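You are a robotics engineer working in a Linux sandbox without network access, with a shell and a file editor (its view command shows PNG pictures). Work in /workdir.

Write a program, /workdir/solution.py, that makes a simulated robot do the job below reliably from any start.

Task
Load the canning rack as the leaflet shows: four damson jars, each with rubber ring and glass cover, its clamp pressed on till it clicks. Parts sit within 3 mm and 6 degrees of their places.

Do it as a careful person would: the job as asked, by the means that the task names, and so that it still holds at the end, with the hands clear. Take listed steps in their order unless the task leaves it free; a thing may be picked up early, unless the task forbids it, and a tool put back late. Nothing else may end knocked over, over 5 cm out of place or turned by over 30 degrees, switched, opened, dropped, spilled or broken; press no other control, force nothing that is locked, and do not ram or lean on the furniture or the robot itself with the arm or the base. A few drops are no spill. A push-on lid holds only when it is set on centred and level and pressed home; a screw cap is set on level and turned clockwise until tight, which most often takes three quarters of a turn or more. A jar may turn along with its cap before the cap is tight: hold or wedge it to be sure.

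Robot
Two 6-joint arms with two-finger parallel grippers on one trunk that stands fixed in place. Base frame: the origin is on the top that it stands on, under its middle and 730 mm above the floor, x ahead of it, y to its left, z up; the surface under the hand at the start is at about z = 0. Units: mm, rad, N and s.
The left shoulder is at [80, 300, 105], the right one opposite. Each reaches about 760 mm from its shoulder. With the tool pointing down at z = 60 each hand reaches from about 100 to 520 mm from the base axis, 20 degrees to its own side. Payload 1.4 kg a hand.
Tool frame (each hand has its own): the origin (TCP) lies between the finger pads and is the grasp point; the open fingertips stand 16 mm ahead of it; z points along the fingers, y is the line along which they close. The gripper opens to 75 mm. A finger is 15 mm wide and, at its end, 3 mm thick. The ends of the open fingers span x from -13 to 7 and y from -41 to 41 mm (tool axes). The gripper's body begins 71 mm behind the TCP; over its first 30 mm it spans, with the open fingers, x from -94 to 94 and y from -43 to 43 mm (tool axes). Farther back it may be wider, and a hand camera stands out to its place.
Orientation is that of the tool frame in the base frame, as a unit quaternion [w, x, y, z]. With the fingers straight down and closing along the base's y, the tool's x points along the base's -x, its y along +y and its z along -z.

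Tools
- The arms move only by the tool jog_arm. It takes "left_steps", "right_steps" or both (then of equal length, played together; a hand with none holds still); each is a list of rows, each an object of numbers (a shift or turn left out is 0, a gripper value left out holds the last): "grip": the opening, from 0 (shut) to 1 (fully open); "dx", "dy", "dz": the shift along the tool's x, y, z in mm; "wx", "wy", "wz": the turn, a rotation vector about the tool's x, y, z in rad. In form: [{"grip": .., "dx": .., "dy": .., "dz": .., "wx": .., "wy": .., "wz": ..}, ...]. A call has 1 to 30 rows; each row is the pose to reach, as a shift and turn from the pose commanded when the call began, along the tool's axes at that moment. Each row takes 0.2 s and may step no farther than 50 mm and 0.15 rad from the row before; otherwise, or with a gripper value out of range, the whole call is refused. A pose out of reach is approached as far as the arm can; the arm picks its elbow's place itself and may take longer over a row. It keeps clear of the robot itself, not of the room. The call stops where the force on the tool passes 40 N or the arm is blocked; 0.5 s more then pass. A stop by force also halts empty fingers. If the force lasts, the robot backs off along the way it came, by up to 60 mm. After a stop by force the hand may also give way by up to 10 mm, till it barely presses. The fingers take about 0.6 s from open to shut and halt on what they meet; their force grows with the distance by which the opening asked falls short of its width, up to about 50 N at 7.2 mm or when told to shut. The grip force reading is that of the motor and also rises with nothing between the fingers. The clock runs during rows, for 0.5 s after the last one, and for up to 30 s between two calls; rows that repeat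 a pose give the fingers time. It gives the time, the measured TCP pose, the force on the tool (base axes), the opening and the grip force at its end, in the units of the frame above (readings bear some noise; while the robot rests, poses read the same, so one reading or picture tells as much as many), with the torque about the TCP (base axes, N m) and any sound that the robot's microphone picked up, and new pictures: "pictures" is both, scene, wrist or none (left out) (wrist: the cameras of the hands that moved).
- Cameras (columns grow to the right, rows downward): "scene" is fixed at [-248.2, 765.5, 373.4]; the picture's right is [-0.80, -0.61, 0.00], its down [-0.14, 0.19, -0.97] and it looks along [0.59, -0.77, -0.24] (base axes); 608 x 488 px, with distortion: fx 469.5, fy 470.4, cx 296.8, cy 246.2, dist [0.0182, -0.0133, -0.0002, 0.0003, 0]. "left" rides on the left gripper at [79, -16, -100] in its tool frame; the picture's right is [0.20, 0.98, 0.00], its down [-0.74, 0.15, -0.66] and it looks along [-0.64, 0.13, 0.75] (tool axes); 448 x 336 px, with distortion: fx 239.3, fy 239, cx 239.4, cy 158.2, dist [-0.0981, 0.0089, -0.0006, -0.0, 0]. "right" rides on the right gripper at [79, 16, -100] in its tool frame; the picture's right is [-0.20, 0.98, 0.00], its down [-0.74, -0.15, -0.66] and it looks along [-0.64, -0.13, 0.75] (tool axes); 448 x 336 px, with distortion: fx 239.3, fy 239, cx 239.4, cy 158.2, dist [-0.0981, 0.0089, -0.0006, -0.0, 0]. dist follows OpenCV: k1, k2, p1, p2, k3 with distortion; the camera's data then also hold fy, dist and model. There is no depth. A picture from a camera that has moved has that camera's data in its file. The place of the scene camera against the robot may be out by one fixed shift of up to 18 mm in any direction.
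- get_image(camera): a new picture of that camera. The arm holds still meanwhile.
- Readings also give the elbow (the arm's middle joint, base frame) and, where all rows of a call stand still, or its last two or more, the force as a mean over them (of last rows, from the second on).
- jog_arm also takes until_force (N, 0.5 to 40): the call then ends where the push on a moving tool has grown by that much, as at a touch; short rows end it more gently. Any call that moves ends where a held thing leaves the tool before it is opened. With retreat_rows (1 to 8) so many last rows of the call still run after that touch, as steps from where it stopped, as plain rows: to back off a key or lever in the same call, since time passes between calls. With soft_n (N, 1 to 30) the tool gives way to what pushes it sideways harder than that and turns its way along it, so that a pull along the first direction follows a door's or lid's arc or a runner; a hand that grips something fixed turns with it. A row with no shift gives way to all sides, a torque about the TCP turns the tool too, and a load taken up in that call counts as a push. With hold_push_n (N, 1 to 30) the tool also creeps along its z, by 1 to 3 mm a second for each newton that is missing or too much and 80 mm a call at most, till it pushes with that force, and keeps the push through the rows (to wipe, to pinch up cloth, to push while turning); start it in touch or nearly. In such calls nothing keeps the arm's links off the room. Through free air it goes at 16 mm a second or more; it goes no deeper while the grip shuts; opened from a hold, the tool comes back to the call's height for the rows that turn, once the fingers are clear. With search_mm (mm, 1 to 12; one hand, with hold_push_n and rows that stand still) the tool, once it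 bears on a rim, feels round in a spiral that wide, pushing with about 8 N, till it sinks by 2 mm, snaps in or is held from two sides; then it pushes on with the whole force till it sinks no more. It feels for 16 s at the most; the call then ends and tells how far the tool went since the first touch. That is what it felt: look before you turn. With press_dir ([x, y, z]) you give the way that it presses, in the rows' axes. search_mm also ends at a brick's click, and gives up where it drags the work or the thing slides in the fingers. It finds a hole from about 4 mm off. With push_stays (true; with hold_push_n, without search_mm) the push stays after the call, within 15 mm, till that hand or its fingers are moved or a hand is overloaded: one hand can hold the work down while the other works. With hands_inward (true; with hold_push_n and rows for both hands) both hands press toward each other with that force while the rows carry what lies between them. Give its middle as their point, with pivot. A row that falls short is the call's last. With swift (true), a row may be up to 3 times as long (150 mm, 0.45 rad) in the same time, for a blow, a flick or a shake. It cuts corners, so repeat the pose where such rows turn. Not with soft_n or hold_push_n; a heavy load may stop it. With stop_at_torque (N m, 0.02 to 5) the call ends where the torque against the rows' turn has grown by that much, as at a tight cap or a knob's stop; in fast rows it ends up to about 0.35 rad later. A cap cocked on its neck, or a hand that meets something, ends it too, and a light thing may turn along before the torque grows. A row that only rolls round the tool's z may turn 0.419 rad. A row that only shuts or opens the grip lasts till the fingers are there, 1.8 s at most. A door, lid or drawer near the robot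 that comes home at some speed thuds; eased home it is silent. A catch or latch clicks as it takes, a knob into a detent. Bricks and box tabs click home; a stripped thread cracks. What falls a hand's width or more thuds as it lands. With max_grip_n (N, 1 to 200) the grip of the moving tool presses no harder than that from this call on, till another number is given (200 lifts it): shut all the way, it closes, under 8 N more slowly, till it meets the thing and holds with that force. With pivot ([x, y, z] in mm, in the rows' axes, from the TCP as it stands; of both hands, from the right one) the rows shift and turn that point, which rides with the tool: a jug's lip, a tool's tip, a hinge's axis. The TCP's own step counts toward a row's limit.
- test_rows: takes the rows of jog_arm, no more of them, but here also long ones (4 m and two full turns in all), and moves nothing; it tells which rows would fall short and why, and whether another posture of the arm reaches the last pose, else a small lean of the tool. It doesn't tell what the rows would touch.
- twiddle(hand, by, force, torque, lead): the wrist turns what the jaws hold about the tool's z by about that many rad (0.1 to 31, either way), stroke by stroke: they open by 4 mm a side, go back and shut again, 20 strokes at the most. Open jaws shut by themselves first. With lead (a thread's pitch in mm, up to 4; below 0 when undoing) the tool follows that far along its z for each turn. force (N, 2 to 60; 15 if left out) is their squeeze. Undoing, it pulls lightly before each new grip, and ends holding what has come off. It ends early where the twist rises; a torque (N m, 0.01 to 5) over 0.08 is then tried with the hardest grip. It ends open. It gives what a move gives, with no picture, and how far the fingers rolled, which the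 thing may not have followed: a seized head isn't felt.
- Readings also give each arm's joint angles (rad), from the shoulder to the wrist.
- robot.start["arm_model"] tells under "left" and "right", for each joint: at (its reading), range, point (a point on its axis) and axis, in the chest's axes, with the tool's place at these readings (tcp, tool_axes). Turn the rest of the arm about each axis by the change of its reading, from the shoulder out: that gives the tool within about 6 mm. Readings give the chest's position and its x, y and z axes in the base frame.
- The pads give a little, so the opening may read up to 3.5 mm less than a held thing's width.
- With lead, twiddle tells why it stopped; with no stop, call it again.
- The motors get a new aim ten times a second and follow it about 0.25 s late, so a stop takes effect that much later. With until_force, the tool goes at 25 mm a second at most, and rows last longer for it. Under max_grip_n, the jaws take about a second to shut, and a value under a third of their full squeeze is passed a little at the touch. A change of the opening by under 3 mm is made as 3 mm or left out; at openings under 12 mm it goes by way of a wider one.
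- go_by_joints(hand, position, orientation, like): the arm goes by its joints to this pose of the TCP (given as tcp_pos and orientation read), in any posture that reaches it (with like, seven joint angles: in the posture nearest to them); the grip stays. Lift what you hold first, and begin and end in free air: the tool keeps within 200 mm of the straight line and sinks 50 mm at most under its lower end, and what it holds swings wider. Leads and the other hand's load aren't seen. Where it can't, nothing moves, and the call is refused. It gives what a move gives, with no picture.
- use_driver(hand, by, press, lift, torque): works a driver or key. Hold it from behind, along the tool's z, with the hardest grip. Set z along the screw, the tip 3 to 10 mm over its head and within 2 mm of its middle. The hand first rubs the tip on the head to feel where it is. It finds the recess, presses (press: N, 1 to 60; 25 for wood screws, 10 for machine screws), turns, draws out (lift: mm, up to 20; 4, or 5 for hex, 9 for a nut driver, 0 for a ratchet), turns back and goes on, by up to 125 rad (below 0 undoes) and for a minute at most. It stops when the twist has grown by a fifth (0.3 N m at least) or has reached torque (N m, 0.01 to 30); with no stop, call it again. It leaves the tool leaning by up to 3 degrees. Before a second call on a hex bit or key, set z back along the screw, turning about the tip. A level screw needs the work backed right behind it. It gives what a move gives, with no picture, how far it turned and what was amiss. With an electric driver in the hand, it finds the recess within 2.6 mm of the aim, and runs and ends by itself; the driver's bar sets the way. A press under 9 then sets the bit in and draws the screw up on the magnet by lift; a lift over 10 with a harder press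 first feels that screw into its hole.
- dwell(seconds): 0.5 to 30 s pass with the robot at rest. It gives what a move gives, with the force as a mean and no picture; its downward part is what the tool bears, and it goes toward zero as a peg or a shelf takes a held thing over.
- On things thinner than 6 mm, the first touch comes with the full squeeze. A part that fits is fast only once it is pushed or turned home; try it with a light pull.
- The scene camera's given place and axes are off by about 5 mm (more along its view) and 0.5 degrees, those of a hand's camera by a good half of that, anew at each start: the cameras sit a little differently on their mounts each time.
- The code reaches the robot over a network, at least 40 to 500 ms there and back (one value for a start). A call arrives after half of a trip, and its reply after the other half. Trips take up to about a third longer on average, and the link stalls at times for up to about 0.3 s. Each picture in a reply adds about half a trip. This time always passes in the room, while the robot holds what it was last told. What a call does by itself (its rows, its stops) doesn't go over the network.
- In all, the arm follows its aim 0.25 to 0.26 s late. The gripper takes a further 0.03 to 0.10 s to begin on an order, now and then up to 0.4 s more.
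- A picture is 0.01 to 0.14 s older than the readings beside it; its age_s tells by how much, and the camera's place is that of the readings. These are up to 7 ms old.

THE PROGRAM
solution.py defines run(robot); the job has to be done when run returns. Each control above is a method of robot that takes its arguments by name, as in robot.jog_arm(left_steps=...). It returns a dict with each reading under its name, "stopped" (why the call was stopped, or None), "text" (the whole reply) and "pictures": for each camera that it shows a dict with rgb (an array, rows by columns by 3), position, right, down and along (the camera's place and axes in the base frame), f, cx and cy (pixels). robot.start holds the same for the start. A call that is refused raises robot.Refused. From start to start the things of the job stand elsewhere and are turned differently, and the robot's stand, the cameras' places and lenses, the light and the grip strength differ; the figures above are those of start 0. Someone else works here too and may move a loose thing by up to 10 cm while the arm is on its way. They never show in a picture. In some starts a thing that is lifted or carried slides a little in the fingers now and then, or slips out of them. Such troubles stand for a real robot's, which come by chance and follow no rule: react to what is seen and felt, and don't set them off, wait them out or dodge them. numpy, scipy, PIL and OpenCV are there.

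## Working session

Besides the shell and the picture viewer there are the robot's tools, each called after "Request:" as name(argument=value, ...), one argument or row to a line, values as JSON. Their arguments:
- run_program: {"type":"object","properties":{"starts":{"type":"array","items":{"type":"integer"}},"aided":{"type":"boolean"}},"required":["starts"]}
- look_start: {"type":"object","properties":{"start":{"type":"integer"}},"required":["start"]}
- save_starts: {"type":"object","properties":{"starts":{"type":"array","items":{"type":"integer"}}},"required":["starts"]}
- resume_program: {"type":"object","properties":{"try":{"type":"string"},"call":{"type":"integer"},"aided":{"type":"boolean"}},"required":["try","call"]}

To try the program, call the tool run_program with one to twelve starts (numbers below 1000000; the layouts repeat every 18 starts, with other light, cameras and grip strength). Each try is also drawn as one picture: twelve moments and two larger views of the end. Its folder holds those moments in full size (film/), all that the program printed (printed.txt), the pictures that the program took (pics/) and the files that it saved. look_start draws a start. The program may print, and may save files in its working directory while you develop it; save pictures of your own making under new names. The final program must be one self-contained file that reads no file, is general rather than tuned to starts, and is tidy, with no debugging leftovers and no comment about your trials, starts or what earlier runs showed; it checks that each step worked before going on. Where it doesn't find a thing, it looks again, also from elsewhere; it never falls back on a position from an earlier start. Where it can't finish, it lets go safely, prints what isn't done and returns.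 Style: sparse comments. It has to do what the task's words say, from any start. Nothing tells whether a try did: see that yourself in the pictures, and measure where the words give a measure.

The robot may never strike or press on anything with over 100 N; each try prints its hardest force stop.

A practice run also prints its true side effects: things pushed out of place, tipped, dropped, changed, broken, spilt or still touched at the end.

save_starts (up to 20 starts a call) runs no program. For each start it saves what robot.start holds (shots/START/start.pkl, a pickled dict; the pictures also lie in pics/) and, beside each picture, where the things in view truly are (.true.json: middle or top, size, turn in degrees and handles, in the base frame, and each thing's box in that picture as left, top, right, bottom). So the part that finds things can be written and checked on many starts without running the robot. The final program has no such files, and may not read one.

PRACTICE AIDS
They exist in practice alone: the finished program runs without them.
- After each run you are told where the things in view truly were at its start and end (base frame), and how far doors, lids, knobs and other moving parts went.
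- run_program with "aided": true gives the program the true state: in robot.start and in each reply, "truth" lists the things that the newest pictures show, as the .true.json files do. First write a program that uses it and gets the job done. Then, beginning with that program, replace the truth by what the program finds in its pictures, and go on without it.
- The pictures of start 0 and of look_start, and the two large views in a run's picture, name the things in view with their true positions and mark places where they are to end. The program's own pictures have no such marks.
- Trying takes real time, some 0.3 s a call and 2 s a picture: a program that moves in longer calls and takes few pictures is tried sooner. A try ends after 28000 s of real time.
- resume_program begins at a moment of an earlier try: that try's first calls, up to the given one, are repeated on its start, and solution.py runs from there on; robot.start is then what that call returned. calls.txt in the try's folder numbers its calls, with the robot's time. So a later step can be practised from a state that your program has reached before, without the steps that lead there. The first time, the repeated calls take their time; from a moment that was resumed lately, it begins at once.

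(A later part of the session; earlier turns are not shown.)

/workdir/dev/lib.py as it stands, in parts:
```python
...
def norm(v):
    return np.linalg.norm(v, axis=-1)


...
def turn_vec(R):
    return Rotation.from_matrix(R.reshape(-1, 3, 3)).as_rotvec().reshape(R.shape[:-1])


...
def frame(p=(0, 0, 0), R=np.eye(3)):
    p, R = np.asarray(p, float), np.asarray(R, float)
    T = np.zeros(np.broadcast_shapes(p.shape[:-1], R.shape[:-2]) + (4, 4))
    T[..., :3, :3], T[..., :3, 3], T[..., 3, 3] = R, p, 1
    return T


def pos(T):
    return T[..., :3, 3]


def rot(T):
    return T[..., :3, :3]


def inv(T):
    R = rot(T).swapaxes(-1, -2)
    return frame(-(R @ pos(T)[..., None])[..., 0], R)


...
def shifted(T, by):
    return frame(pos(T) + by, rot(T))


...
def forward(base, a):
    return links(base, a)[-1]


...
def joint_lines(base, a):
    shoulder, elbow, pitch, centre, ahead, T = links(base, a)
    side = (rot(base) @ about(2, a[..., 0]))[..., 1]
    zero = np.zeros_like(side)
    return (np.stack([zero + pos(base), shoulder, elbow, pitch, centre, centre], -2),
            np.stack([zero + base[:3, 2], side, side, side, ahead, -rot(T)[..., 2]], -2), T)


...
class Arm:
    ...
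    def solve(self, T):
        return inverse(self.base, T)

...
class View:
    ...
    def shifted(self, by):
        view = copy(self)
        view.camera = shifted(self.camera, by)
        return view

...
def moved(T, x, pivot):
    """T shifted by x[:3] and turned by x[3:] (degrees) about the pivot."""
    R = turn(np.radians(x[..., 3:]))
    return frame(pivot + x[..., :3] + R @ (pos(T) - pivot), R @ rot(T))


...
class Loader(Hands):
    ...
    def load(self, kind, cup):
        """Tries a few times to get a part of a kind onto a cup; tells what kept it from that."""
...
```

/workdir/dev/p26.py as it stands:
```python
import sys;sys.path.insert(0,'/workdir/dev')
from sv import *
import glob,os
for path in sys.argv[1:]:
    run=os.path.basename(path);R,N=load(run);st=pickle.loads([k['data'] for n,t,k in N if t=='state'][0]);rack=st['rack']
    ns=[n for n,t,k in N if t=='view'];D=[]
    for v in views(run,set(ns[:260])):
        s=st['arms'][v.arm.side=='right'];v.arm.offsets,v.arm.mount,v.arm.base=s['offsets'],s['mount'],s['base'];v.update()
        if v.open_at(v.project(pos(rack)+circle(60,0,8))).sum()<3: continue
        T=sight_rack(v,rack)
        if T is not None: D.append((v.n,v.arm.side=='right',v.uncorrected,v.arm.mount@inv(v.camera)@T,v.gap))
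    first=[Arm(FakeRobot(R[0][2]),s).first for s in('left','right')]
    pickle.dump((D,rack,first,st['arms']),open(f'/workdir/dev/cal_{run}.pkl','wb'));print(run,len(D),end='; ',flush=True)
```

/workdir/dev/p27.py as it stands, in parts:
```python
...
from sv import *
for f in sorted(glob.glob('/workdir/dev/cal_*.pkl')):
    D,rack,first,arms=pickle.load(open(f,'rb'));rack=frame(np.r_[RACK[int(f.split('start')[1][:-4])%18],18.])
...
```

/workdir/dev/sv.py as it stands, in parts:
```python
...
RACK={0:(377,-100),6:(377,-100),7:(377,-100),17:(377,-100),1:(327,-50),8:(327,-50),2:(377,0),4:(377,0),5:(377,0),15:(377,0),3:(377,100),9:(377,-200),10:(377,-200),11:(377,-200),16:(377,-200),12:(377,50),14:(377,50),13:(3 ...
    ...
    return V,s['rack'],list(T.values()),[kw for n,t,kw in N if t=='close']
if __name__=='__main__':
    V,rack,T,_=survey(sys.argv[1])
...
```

```bash
cd /workdir
cat > dev/p28.py <<'E'
import sys,glob;sys.path.insert(0,'/workdir/dev')
from sv import *
def step(nb,a,c,lam,w=1.):
    P,X,T=joint_lines(nb,a);J=np.concatenate([np.cross(X,pos(T)[...,None,:]-P)/1000,w*X],-1)
    return (J@np.linalg.solve(J.swapaxes(-1,-2)@J+lam**2*np.eye(6),np.broadcast_to(np.r_[c/1000,0,0,0],a.shape)[...,None]))[...,0]
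def model(name,nb,A,y,lam):
    o=np.radians(y[:6]);c=y[6:9]
    if name=='base': return forward(shifted(nb,c),A+o)
    if name=='read': return forward(nb,A+o+step(nb,A,c,lam))
    if name=='true':
        q=A+o
        for _ in range(8): q=.3*q+.7*(A+o+step(nb,q,c,lam))
        return forward(nb,q)
    if name=='two':
        q=A+step(nb,A,c,lam);return forward(nb,q+o+step(nb,q,c-(pos(forward(nb,q))-pos(forward(nb,A))).mean(0)*0,lam)*0)
if __name__=='__main__':
  for f in sorted(glob.glob('/workdir/dev/cal_*.pkl')):
    D,rack,first,arms=pickle.load(open(f,'rb'));rack=frame(np.r_[RACK[int(f.split('start')[1][:-4])%18],18.])
    for side in (0,1):
        A=np.array([d[2] for d in D if d[1]==side]);S=np.array([d[3] for d in D if d[1]==side]);nb=frame([60,300*(1-2*side),105.])
        out=[]
        for name in ('base','read','true'):
            sig=np.array([1,1,1,9,9,9,30,30,30,.03])
            def res(x):
                y=x*sig;off=inv(rack)@model(name,nb,A,y,.03+y[9])@S
                return np.r_[np.c_[pos(off)/.7,np.degrees(turn_vec(rot(off)))/.17].ravel(),x]
            fit=least_squares(res,np.zeros(10),loss='soft_l1',f_scale=2);r=fit.fun[:-10].reshape(-1,6);e=norm(r[:,:3])*.7;y=fit.x*sig
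            out.append(f"{name} {np.mean(e):.2f}/{e.max():.0f}"+(f" l{.03+y[9]:.3f}" if name!='base' else ''))
            if name=='read': keep_=y
        if norm(keep_[6:9])>9: print(f[-11:-4],side,*out,keep_[:6].round(1),keep_[6:9].round())
E
python3 dev/p28.py | sed 's/  */ /g; s/\.\([] ]\)/\1/g'
```

```text
start13 0 base 0.98/2 read 0.93/2 l0.046 true 0.92/2 l0.044 [-0.3 -0 -0.5 -1.3 0.9 -3.3] [-9 -2 0]
_start2 0 base 1.49/4 read 1.53/5 l0.038 true 1.45/4 l0.030 [-0.1 -0.2 -0.8 -1.4 1.3 1.3] [-12 -1 -3]
_start0 0 base 1.42/4 read 1.34/3 l0.034 true 1.27/4 l0.023 [ 0.5 0.5 -1.5 -2.5 -0.4 1.3] [-20 1 -1]
_start1 1 base 0.97/4 read 1.00/4 l0.027 true 0.97/4 l0.015 [-0 -0.3 -0.5 -2.6 0.7 -1.5] [-13 -4 1]
_start3 0 base 1.43/4 read 1.48/5 l0.003 true 1.40/4 l0.004 [ 1.2 -0.2 -0.5 3 -3.2 0.3] [ 9 2 -3]
_start3 1 base 1.38/3 read 1.31/3 l0.037 true 1.28/2 l0.030 [-0.2 -0.3 0.5 -3.6 -1 3.7] [-17 4 5]
_start4 0 base 1.40/4 read 1.36/5 l0.052 true 1.30/5 l0.047 [ 0 -0.2 -0.6 -1.6 0.8 -2.2] [-13 -3 -1]
_start4 1 base 1.96/7 read 1.98/7 l0.036 true 1.79/6 l0.008 [-0.2 -0.2 -0.9 -4.9 0.8 0.7] [-27 -3 -1]
_start5 0 base 2.93/10 read 2.82/9 l0.028 true 2.70/9 l0.039 [ 0 -0.1 -1.5 8.2 1.1 -0.3] [26 -4 -9]
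```

```bash
cd /workdir && cat > dev/p29.py <<'E'
import sys,glob;sys.path.insert(0,'/workdir/dev')
from sv import *
f,side=sys.argv[1],int(sys.argv[2])
D,rack,first,arms=pickle.load(open(f'/workdir/dev/cal_{f}.pkl','rb'));rack=frame(np.r_[RACK[int(f.split('start')[1])%18],18.])
A=np.array([d[2] for d in D if d[1]==side]);S=np.array([d[3] for d in D if d[1]==side]);nb=frame([60,300*(1-2*side),105.]);n=[d[0] for d in D if d[1]==side]
T=rack@inv(S)
rv=lambda o:np.degrees(turn_vec(rot(T)@rot(forward(nb,A+np.radians(np.r_[0,0,0,o]))).swapaxes(-1,-2)))
o=least_squares(lambda o:rv(o).ravel(),np.zeros(3)).x;print(o,'rot rms',rv(o).std(0))
c=pos(T)-pos(forward(nb,A+np.radians(np.r_[0,0,0,o])));raw=pos(T)-pos(forward(nb,A))
for k in np.argsort(A[:,2])[::int(sys.argv[3])]: print(n[k],np.degrees(A[k]).round(),'shift',c[k].round(),'raw',raw[k].round(),'rot',rv(o)[k].round(1))
E
python3 dev/p29.py 031_start5 0 3 | sed 's/  */ /g; s/\.\([] ]\)/\1/g; s/\[ /[/g'
```

```text
[6.53 0.91 -0.27] rot rms [0.28 0.25 0.12]
430 [-47 46 -50 -21 10 31] shift [13 1 -5] raw [-4 23 -10] rot [0.2 -0.1 0 ]
439 [-47 43 -40 -27 10 32] shift [19 -1 -6] raw [2 21 -12] rot [0.2 -0.1 0.1]
452 [-47 43 -39 -29 10 31] shift [20 -0 -6] raw [3 22 -12] rot [-0.2 -0.1 -0.2]
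1072 [-35 36 -36 -17 -1 5] shift [18 -0 -4] raw [-3 18 -5] rot [-0.1 0.1 0.2]
6 [-37 31 -35 -10 -7 13] shift [21 -1 -3] raw [0 18 -3] rot [0 -0.1 0.1]
138 [-35 36 -33 -19 -0 6] shift [18 -0 -3] raw [-3 18 -4] rot [0.1 0.2 0.2]
14 [-60 36 -31 -17 24 -108] shift [26 -2 -3] raw [17 19 -7] rot [0.5 -0 0 ]
1048 [-39 33 -27 -14 -19 82] shift [21 -1 -3] raw [3 16 -6] rot [0.2 -0.1 0.2]
4 [-23 24 -24 -9 -30 -2] shift [22 -1 -2] raw [0 11 -1] rot [-0.3 -0 0 ]
135 [-35 34 -22 -32 0 6] shift [24 -1 -3] raw [3 17 -6] rot [-0.1 -0.2 0.1]
593 [-46 26 -17 -16 -0 1] shift [26 -2 -5] raw [8 19 -1] rot [-0.2 -0.1 -0.1]
142 [-36 22 -11 -40 2 5] shift [25 -1 -5] raw [5 17 -12] rot [0.1 -0.2 -0.1]
936 [-43 17 -8 -16 -27 -61] shift [25 -2 -5] raw [8 18 -5] rot [-0.3 0 -0.1]
17 [-47 14 -7 -21 4 106] shift [25 -3 -3] raw [9 19 -10] rot [0.2 -0.1 0.1]
45 [-20 14 -5 -34 -18 61] shift [27 -1 -3] raw [5 9 -11] rot [-0.3 0.1 -0 ]
8 [-34 9 -0 -33 -15 21] shift [26 -3 -4] raw [6 14 -10] rot [-0.2 -0.1 0.1]
109 [-10 10 3 -30 -1 -5] shift [26 -2 -4] raw [-1 6 -6] rot [-0.5 -0.1 -0.1]
776 [-4 15 18 -54 -45 94] shift [27 -3 -3] raw [10 -0 -11] rot [-0.2 -0.2 0 ]
400 [-42 -31 36 -27 12 42] shift [24 -1 -4] raw [6 20 -10] rot [-0.1 -0.2 0.2]
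```

```bash
cd /workdir && cat > dev/p28.py <<'E'
import sys,glob;sys.path.insert(0,'/workdir/dev')
from sv import *
def step(nb,a,c,L,ord,lam=.01):
    P,X,T=joint_lines(nb,a);J=np.concatenate([np.cross(X,pos(T)[...,None,:]-P)/1000,X],-1)
    d=(J@np.linalg.solve(J.swapaxes(-1,-2)@J+lam**2*np.eye(6),np.broadcast_to(np.r_[c/1000,0,0,0],a.shape)[...,None]))[...,0]
    return d*np.minimum(1,L/(np.linalg.norm(d,ord,axis=-1,keepdims=True)+1e-9))
def model(name,nb,A,y,L):
    o=np.radians(y[:6]);c=y[6:9];nb=moved(nb,np.r_[0,0,0,y[10:12],0],pos(nb))
    if name=='base': return forward(shifted(nb,c),A+o)
    if name=='max': return forward(nb,A+o+step(nb,A,c,L,np.inf))
    if name=='norm': return forward(nb,A+o+step(nb,A,c,L*1.3,2))
    q=A+o
    for _ in range(8): q=.3*q+.7*(A+o+step(nb,q,c,L,np.inf))
    return forward(nb,q)
if __name__=='__main__':
  for f in sorted(glob.glob('/workdir/dev/cal_*.pkl')):
    D,rack,first,arms=pickle.load(open(f,'rb'));rack=frame(np.r_[RACK[int(f.split('start')[1][:-4])%18],18.])
    for side in (0,1):
        A=np.array([d[2] for d in D if d[1]==side]);S=np.array([d[3] for d in D if d[1]==side]);nb=frame([60,300*(1-2*side),105.])
        out=[]
        for name in ('base','max','norm','true'):
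            sig=np.array([1,1,1,9,9,9,30,30,30,.03,.6,.6])
            def res(x):
                y=x*sig;off=inv(rack)@model(name,nb,A,y,.13+y[9])@S
                return np.r_[np.c_[pos(off)/.7,np.degrees(turn_vec(rot(off)))/.17].ravel(),x]
            fit=least_squares(res,np.r_[np.zeros(6),(pos(arms[side]['base'])-pos(nb))/30,0,0,0],loss='soft_l1',f_scale=2);r=fit.fun[:-12].reshape(-1,6);e=norm(r[:,:3])*.7;y=fit.x*sig
            out.append(f"{name} {np.mean(e):.2f}/{e.max():.0f}"+(f" L{.13+y[9]:.3f}" if name!='base' else ''))
            if name=='max': keep_=y
        if norm(keep_[6:9])>13: print(f[-11:-4],side,*out,keep_[:6].round(1),keep_[6:9].round(),keep_[10:].round(1))
E
python3 dev/p28.py | sed 's/  */ /g; s/\.\([] ]\)/\1/g'
```

```text
_start0 0 base 1.07/3 max 1.03/3 L0.164 norm 1.03/3 L0.157 true 1.03/3 L0.161 [ 0.3 0.6 -0.8 -2.9 -0.9 1.7] [-16 2 1] [ 0.3 -0.6]
_start1 1 base 0.83/5 max 0.85/5 L0.130 norm 0.85/5 L0.130 true 0.81/4 L0.130 [ 0 0.2 -0.4 -2.8 0.8 -1.6] [-12 -5 2] [ 0.1 -0.5]
_start3 1 base 1.04/2 max 1.05/2 L0.150 norm 1.05/2 L0.145 true 1.04/2 L0.139 [-0 0.3 0.3 -3.6 -0.5 3.4] [-15 2 4] [ 0 -0.7]
_start4 1 base 1.28/6 max 1.06/7 L0.161 norm 1.06/7 L0.156 true 1.27/6 L0.159 [-0.1 0.8 -0.2 -5.9 1.4 0.4] [-25 -5 4] [-0.2 -1.2]
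_start5 0 base 2.80/10 max 1.45/4 L0.142 norm 1.48/4 L0.139 true 1.53/4 L0.144 [ 0.2 1.1 0.4 6.1 0.7 -0.4] [26 -2 -1] [-0.3 -1.2]
```

```bash
cd /workdir && wc -l src/*.py && cat src/a_kin.py src/b_arm.py
```

```text
  186 src/a_kin.py
  238 src/b_arm.py
  216 src/c_view.py
  149 src/d_rack.py
  131 src/e_room.py
  229 src/f_things.py
  173 src/g_bench.py
  176 src/h_find.py
   83 src/h_plan.py
  224 src/i_hands.py
  207 src/j_job.py
    9 src/z_run.py
 2021 total
"""Loads the canning rack: four jars, then their rings, covers and clamps."""
import re
from copy import copy
from functools import lru_cache
from itertools import combinations, product

import cv2
import numpy as np
from scipy import ndimage
from scipy.optimize import least_squares
from scipy.spatial.transform import Rotation

UP = np.array([0., 0., 1.])
DOWN = np.diag([-1., 1., -1.])


class Trouble(Exception):
    """A step did not work out."""


class Missing(Trouble):
    """A part is not where it was thought to be."""


class Moved(Trouble):
    """A part was found, but lies too differently for the plan."""


# ---------------------------------------------------------------- geometry

def norm(v):
    return np.linalg.norm(v, axis=-1)


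def unit(v):
    v = np.asarray(v, float)
    return v / np.maximum(norm(v), 1e-9)[..., None]


def turn(vec):
    vec = np.asarray(vec, float)
    return Rotation.from_rotvec(vec.reshape(-1, 3)).as_matrix().reshape(vec.shape + (3,))


def turn_vec(R):
    return Rotation.from_matrix(R.reshape(-1, 3, 3)).as_rotvec().reshape(R.shape[:-1])


def about(axis, angle):
    angle = np.asarray(angle, float)
    i, j = (axis + 1) % 3, (axis + 2) % 3
    R = np.zeros(angle.shape + (3, 3))
    R[..., axis, axis] = 1
    R[..., i, i] = R[..., j, j] = np.cos(angle)
    R[..., j, i] = np.sin(angle)
    R[..., i, j] = -R[..., j, i]
    return R


def frame(p=(0, 0, 0), R=np.eye(3)):
    p, R = np.asarray(p, float), np.asarray(R, float)
    T = np.zeros(np.broadcast_shapes(p.shape[:-1], R.shape[:-2]) + (4, 4))
    T[..., :3, :3], T[..., :3, 3], T[..., 3, 3] = R, p, 1
    return T


def pos(T):
    return T[..., :3, 3]


def rot(T):
    return T[..., :3, :3]


def inv(T):
    R = rot(T).swapaxes(-1, -2)
    return frame(-(R @ pos(T)[..., None])[..., 0], R)


def apply(T, points):
    """Points (n, 3) carried by one frame or a stack of frames."""
    return np.asarray(points, float) @ rot(T).swapaxes(-1, -2) + pos(T)[..., None, :]


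def shifted(T, by):
    return frame(pos(T) + by, rot(T))


def blend(A, B, u):
    u = np.asarray(u, float)[..., None]
    return frame(pos(A) + u * (pos(B) - pos(A)), turn(u * turn_vec(rot(B) @ rot(A).T)) @ rot(A))


def angle_between(a, b):
    return np.degrees(np.arccos(np.clip(np.sum(unit(a) * unit(b), -1), -1, 1)))


def aligning(a, b):
    """The smallest rotation that takes direction a to direction b."""
    return turn(unit(np.cross(a, b)) * np.radians(angle_between(a, b))[..., None])


def wrap(angle, period=2 * np.pi):
    return (angle + period / 2) % period - period / 2


def circle(radius, z=0., n=48):
    t = np.arange(n) * 2 * np.pi / n
    return np.c_[radius * np.cos(t), radius * np.sin(t), np.full(n, float(z))]


def tool_axes(yaw, pitch=0., roll=0.):
    """Fingers leaning by pitch towards the heading yaw, then rolled (degrees)."""
    return about(2, np.radians(yaw)) @ about(1, -np.radians(pitch)) @ DOWN @ about(2, np.radians(roll))


# -------------------------------------------------------------- kinematics
# Six right-handed joint angles, all zero with the upper arm up and the tool down.

UPPER_ARM = np.array([0., 0., 264.])
FOREARM = np.array([245., 0., 60.])
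WRIST = np.array([0., 0., -74.])
HAND = np.array([-44., 0., -166.3])
JOINT_LOW = np.array([-2.45, -1.45, -1.48, -3.0, -1.46, -2.0])
JOINT_HIGH = np.array([2.45, 1.95, 1.42, -.075, 1.46, 2.0])


def links(base, a):
    """Places of shoulder, elbow, wrist pitch joint and wrist centre, and the tool's frame."""
    R = rot(base) @ about(2, a[..., 0])
    shoulder = pos(base) + 20 * R[..., 0]
    elbow = shoulder + R @ about(1, a[..., 1]) @ UPPER_ARM
    pitch = elbow + R @ about(1, a[..., 1] + a[..., 2]) @ FOREARM
    R = R @ about(1, a[..., 1] + a[..., 2] + a[..., 3])
    centre = pitch + R @ WRIST
    ahead = R[..., 0]
    R = R @ about(0, a[..., 4]) @ about(2, a[..., 5])
    return shoulder, elbow, pitch, centre, ahead, frame(centre + R @ HAND, R @ DOWN)


def forward(base, a):
    return links(base, a)[-1]


def inverse(base, T):
    """Joint angles for tool frames; NaN where they are out of reach."""
    T = inv(base) @ T
    M = rot(T) @ DOWN
    w = pos(T) - M @ HAND
    swing = np.arctan2(w[..., 1], w[..., 0])
    N = about(2, -swing) @ M
    pitch = np.arctan2(N[..., 0, 2], N[..., 2, 2])
    x = norm(w[..., :2]) - 20 - WRIST[2] * np.sin(pitch)
    z = w[..., 2] - WRIST[2] * np.cos(pitch)
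    upper, fore, d = norm(UPPER_ARM), norm(FOREARM), np.hypot(x, z)
    with np.errstate(invalid='ignore'):
        lean = np.arctan2(x, z) - np.arccos((upper ** 2 + d ** 2 - fore ** 2) / (2 * upper * d))
    dip = np.arctan2(FOREARM[2], FOREARM[0]) - np.arctan2(z - upper * np.cos(lean), x - upper * np.sin(lean))
    return np.stack([swing, lean, dip - lean, pitch - dip, -np.arcsin(np.clip(N[..., 1, 2], -1, 1)),
                     np.arctan2(N[..., 1, 0], N[..., 1, 1])], -1)


def joint_lines(base, a):
    shoulder, elbow, pitch, centre, ahead, T = links(base, a)
    side = (rot(base) @ about(2, a[..., 0]))[..., 1]
    zero = np.zeros_like(side)
    return (np.stack([zero + pos(base), shoulder, elbow, pitch, centre, centre], -2),
            np.stack([zero + base[:3, 2], side, side, side, ahead, -rot(T)[..., 2]], -2), T)


def jacobian(base, a, point):
    points, axes, _ = joint_lines(base, a)
    return np.cross(axes, point - points).T


def gravity_torque(base, a, load=0.):
    """Rough weight torque on each joint (N m), with a load in kg."""
    points, axes, T = joint_lines(base, a)
    p = [points[..., i, :] for i in range(6)]
    masses = [(1, 1.47, (p[1] + p[2]) / 2), (2, .98, (p[2] + p[3]) / 2), (3, .47, .3 * p[3] + .7 * p[4]),
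              (4, .4, p[4] + rot(T) @ [0, 0, 20.]), (5, .7, p[4] + rot(T) @ [-10, 0, 80.]), (5, load, pos(T))]
    total = 0
    for last, mass, at in masses:
        arm = np.cross(at[..., None, :] - points, [0, 0, -9.81e-3 * mass])
        total = total + np.sum(arm * axes, -1) * (np.arange(6) <= last)
    return total


# ------------------------------------------------------------------- an arm

FRICTION_LAG = np.radians([.3, .95, .85, .9, .7, .75])
GEAR_PLAY = np.radians([.17, 0, 0, .06, .1, .13])
SAG = np.radians([0, .03, .01, .3, .6, 3.])
SERVO_STIFFNESS = np.array([80., 80., 80., 10., 10., 10.])
OPENING = 75.
TOUCH = 11.


class Arm:
    """One arm. Poses and angles here are the true ones, as far as the calibration tells."""

    def __init__(self, robot, side):
        self.robot, self.side = robot, side
        self.sign = 1 if side == 'left' else -1
        self.base = self.nominal_base = frame([60., 300. * self.sign, 105.])
        self.offsets = np.zeros(6)
        s = self.sign
        axes = np.array([[.204 * s, .979, 0], [-.739, .154 * s, -.656], [-.643, .133 * s, .754]]).T
        self.nominal_mount = frame([78.8, -16.3 * s, -100.2], Rotation.from_matrix(axes).as_matrix())
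        self.mount = self.nominal_mount
        self.parked = np.radians([60. * s, -8, -8, -30, 0, 0])
        self.barred, self.shunned, self.aim = np.zeros((0, 6)), [], None
        self.held, self.tint = None, np.zeros(3)
        self.play = np.zeros(6)
        self.read = self.view = None
        self.sounds, self.stop = '', None
        self.take(robot.start)
        self.first = self.read.copy()
        self.command = self.read.copy()
        self.doubt = 1.

    def take(self, reply):
        key = self.side + '_'
        q, s = reply[key + 'joint angles'], self.sign
        a = np.array([-s * q[0], q[1], q[3] - np.pi / 2, q[4] - np.pi / 2, s * (q[5] - np.pi / 2), s * q[6]])
        p = pos(forward(self.nominal_base, a))
        J = jacobian(self.nominal_base, a, p)
        a += J.T @ np.linalg.solve(J @ J.T + 300. ** 2 * np.eye(3), reply[key + 'tcp_pos'] - p)
        if self.read is not None:
            self.play = np.clip(self.play - (a - self.read), -GEAR_PLAY, GEAR_PLAY)
        self.read = a
        self.gap = reply[key + 'finger_gap']
        self.force, self.torque = (np.array(reply[key + name], float) for name in ('force', 'wrist_torque'))
        self.sounds += ' '.join(re.findall(r'heard:.*', reply['text']))

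    def bend(self, a):
        return SAG * gravity_torque(self.base, a, self.held.mass if self.held else 0.)

    @property
    def uncorrected(self):
        return self.read + self.play + self.bend(self.read)

    @property
    def angles(self):
        return self.uncorrected + self.offsets

    @property
    def pose(self):
        return forward(self.base, self.angles)

    def to_read(self, a):
        return a - self.offsets - self.bend(a - self.offsets)

    def room(self, a):
        """How far (rad) the nearest joint is from its end; negative out of range."""
        r = a - self.offsets
        return np.nan_to_num(np.minimum(r - JOINT_LOW, JOINT_HIGH - r).min(-1), nan=-1.)

    def solve(self, T):
        return inverse(self.base, T)

    def line(self, start, goal):
        n = 2 + int(max(norm(pos(goal) - pos(start)) / 6, norm(turn_vec(rot(goal) @ rot(start).T)) / .04))
        return self.solve(blend(start, goal, np.linspace(0, 1, n)))

    def send(self, commands, grip=None, **options):
        """Play joint commands as rows; tells whether all of them ran."""
        commands = np.clip(np.atleast_2d(commands), JOINT_LOW - .03, JOINT_HIGH + .03)
        chain = [self.command]
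        for c in commands:
            step = inv(forward(self.base, chain[-1])) @ forward(self.base, c)
            n = 1 + int(max(norm(pos(step)) / 46, norm(turn_vec(rot(step))) / .14))
            chain += list(np.linspace(chain[-1], c, n + 1)[1:])
        for first in range(1, len(chain), 30):
            part = np.array(chain[first:first + 30])
            steps = inv(forward(self.base, self.command)) @ forward(self.base, part)
            rows = [dict(zip(('dx', 'dy', 'dz', 'wx', 'wy', 'wz'), row))
                    for row in np.c_[pos(steps), turn_vec(rot(steps))].tolist()]
            if grip is not None:
                rows[0]['grip'] = float(np.clip(grip / OPENING, 0, 1))
            reply = self.robot.jog_arm(**{self.side + '_steps': rows}, **options)
            self.take(reply)
            self.stop = reply['stopped']
            if self.stop or 'out of reach' in reply['text']:
                if 'would meet' in reply['text']:
                    self.barred = np.r_[self.barred, [self.angles + .17 * unit(part[-1] - self.read)]]
                way = np.linspace(np.r_[[self.command], part[:-1]], part, 12).reshape(-1, 6)
                here = pos(forward(self.base, self.read))
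                self.command = way[np.argmin(norm(pos(forward(self.base, way)) - here))]
                if not self.stop or 'the measured one' in self.stop or norm(pos(forward(self.base, self.command)) - here) > 20:
                    self.command = self.read.copy()
                self.doubt = 1.
                if self.held:
                    self.take(self.robot.dwell(seconds=1.))
                    self.check_hold()
                return False
            self.command = part[-1]
            self.check_hold()
        return True

    def check_hold(self):
        thing = self.held
        if thing and self.gap < thing.width - 2.5 - thing.width / 10:
            thing.T = self.pose @ inv(thing.hold)
            self.held = thing.hold = None
            raise Missing(f'the {thing.name} slipped out')

    def drive(self, targets, hold=1, touching=False, **options):
        """Follow joint readings, leading each joint by its friction."""
        at, lead, run = self.read.copy(), np.zeros(6), np.zeros(6)
        start, commands = at.copy(), []
        for target in targets:
            move = target - at
            going = np.abs(move) > 1e-3
            run = np.where(going, np.where(move * run > 0, run, 0) + move, run)
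            lead = np.where(going, np.sign(move), lead)
            at = np.where(going, target, at)
            commands.append(at + lead * FRICTION_LAG)
        done = self.send(commands + commands[-1:] * hold, **options)
        if done and not touching and norm(self.force) < TOUCH:
            miss = self.read - at
            sliding = (np.abs(run) > .015) | ((lead != 0) & (np.abs(self.read - start) > .002) & (miss * lead > 0))
            stuck = (lead != 0) & (miss * lead < 0)
            self.command = self.command + np.where(sliding | stuck, max(self.doubt, .6) * miss, 0)
            self.doubt *= .7
        return done

    def follow(self, path, speed=35., **options):
        """Along true joint angles, easing in and out; speed in mm a row."""
        path = np.r_[[self.angles], path]
        T = forward(self.base, path)
        spin = norm(turn_vec(rot(T[1:]) @ rot(T[:-1]).swapaxes(-1, -2)))
        swing = np.abs(np.diff(path, axis=0)).max(1)
        along = np.r_[0, np.cumsum(np.maximum(norm(np.diff(pos(T), axis=0)), 280 * np.maximum(spin, swing)) + 1e-6)]
        n = int(along[-1] / speed) + 1
        weights = np.r_[.5, np.ones(n - 1), .5, .2] if n > 1 else np.array([.7, .3])
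        marks = np.cumsum(weights) / weights.sum() * along[-1]
        targets = np.stack([np.interp(marks, along, path[:, j]) for j in range(6)], 1)
        targets = self.to_read(targets)
        targets[-1] += GEAR_PLAY * np.sign(targets[-1] - targets[max(len(targets) - 3, 0)])
        return self.drive(targets, **options)

    def straight(self, goal, speed=20., **options):
        path = self.line(self.pose, goal)[1:]
        if np.any(self.room(path) < -.06):
            raise Trouble('out of reach')
        return self.follow(path, speed, **options)

    def settle(self, goal, point=(0, 0, 0), across=.8, height=1.5, tilt=1.2, tries=9):
        """Nudge the joints until a point of the tool is where the goal has it."""
        target = apply(goal, [point])[0]
        whole = self.solve(goal)
        for k in range(tries):
            T = self.pose
            error = target - apply(T, [point])[0]
            off = np.degrees(norm(turn_vec(rot(goal) @ rot(T).T)))
            if norm(error[:2]) < across and abs(error[2]) < height and off < tilt + .15 * k:
                return True
            if norm(self.force) > TOUCH:
                break
            if (off > tilt + .15 * k or norm(error) > 6) and not np.isnan(whole).any():
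                move = whole - self.angles
                move *= np.abs(move) > np.radians([.12, .15, .2, .3, .3, .4])
            else:
                J = jacobian(self.base, self.angles, target)
                move, best = None, np.inf
                scale = np.array([1, 1, across / height])
                for n in (1, 2, 3):
                    for joints in map(list, combinations(range(5), n)):
                        d = np.linalg.lstsq(J[:, joints] * scale[:, None], error * scale, rcond=None)[0]
                        jitter = .003 * norm(J[:, joints].T * scale)
                        cost = (norm((J[:, joints] @ d - error) * scale) ** 2 + jitter @ jitter
                                + 3000 * np.sum((d - np.nan_to_num(whole - self.angles)[joints]) ** 2)
                                - 3000 * np.sum(np.nan_to_num(whole - self.angles)[joints] ** 2))
                        if cost < best:
                            move, best = np.zeros(6), cost
                            move[joints] = d
            self.nudge(move)
        return False

    def nudge(self, move, **options):
        slack = np.where(np.abs(move) > 1e-3, self.play + GEAR_PLAY * np.sign(move), 0)
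        return self.drive([self.read + move + slack], **options)

    def above(self, goal, rise):
        """The pose from which the shoulder alone lowers the tool by about rise onto the goal."""
        a = self.solve(goal)
        if np.isnan(a).any():
            raise Trouble('out of reach')
        a[1] -= rise / max(norm(jacobian(self.base, a, pos(goal))[:, 1]), 150)
        return forward(self.base, a)

    def sink(self, depth, **options):
        """Down by the shoulder alone, which keeps the other joints' friction out of it."""
        lever = max(norm(jacobian(self.base, self.angles, pos(self.pose))[:, 1]), 150)
        steps = np.linspace(0, depth / lever, 2 + int(abs(depth) / 4))[1:]
        return self.drive(self.read + np.outer(steps, np.eye(6)[1]), **options)

    def press(self, point, newtons):
        """Presses down at a point, each joint aiming as far ahead as its share of the load will bend it."""
        torque = -jacobian(self.base, self.angles, point)[2] / 1000
        lag = FRICTION_LAG * np.tanh(torque / .02)
        self.send([self.read + lag + force * torque / SERVO_STIFFNESS for force in newtons])

    def ease(self):
        """Takes the push off whatever the hand bears on."""
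        for _ in range(5):
            if norm(self.force) > 8:
                _, axes, T = joint_lines(self.base, self.angles)
                load = self.force @ jacobian(self.base, self.angles, pos(T)) / 1000 + axes @ self.torque
                self.send([self.command + .7 * load / SERVO_STIFFNESS] * 2)

    def grip(self, gap, squeeze=200):
        reply = self.robot.jog_arm(**{self.side + '_steps': [{'grip': float(np.clip(gap / OPENING, 0, 1))}] * 3},
                                   max_grip_n=squeeze)
        self.take(reply)
        return self.gap

    def look(self):
        reply = self.robot.get_image(camera=self.side)
        if self.side + '_joint angles' in reply:
            self.take(reply)
        self.view = View(reply['pictures'][self.side], self)
        return self.view
```

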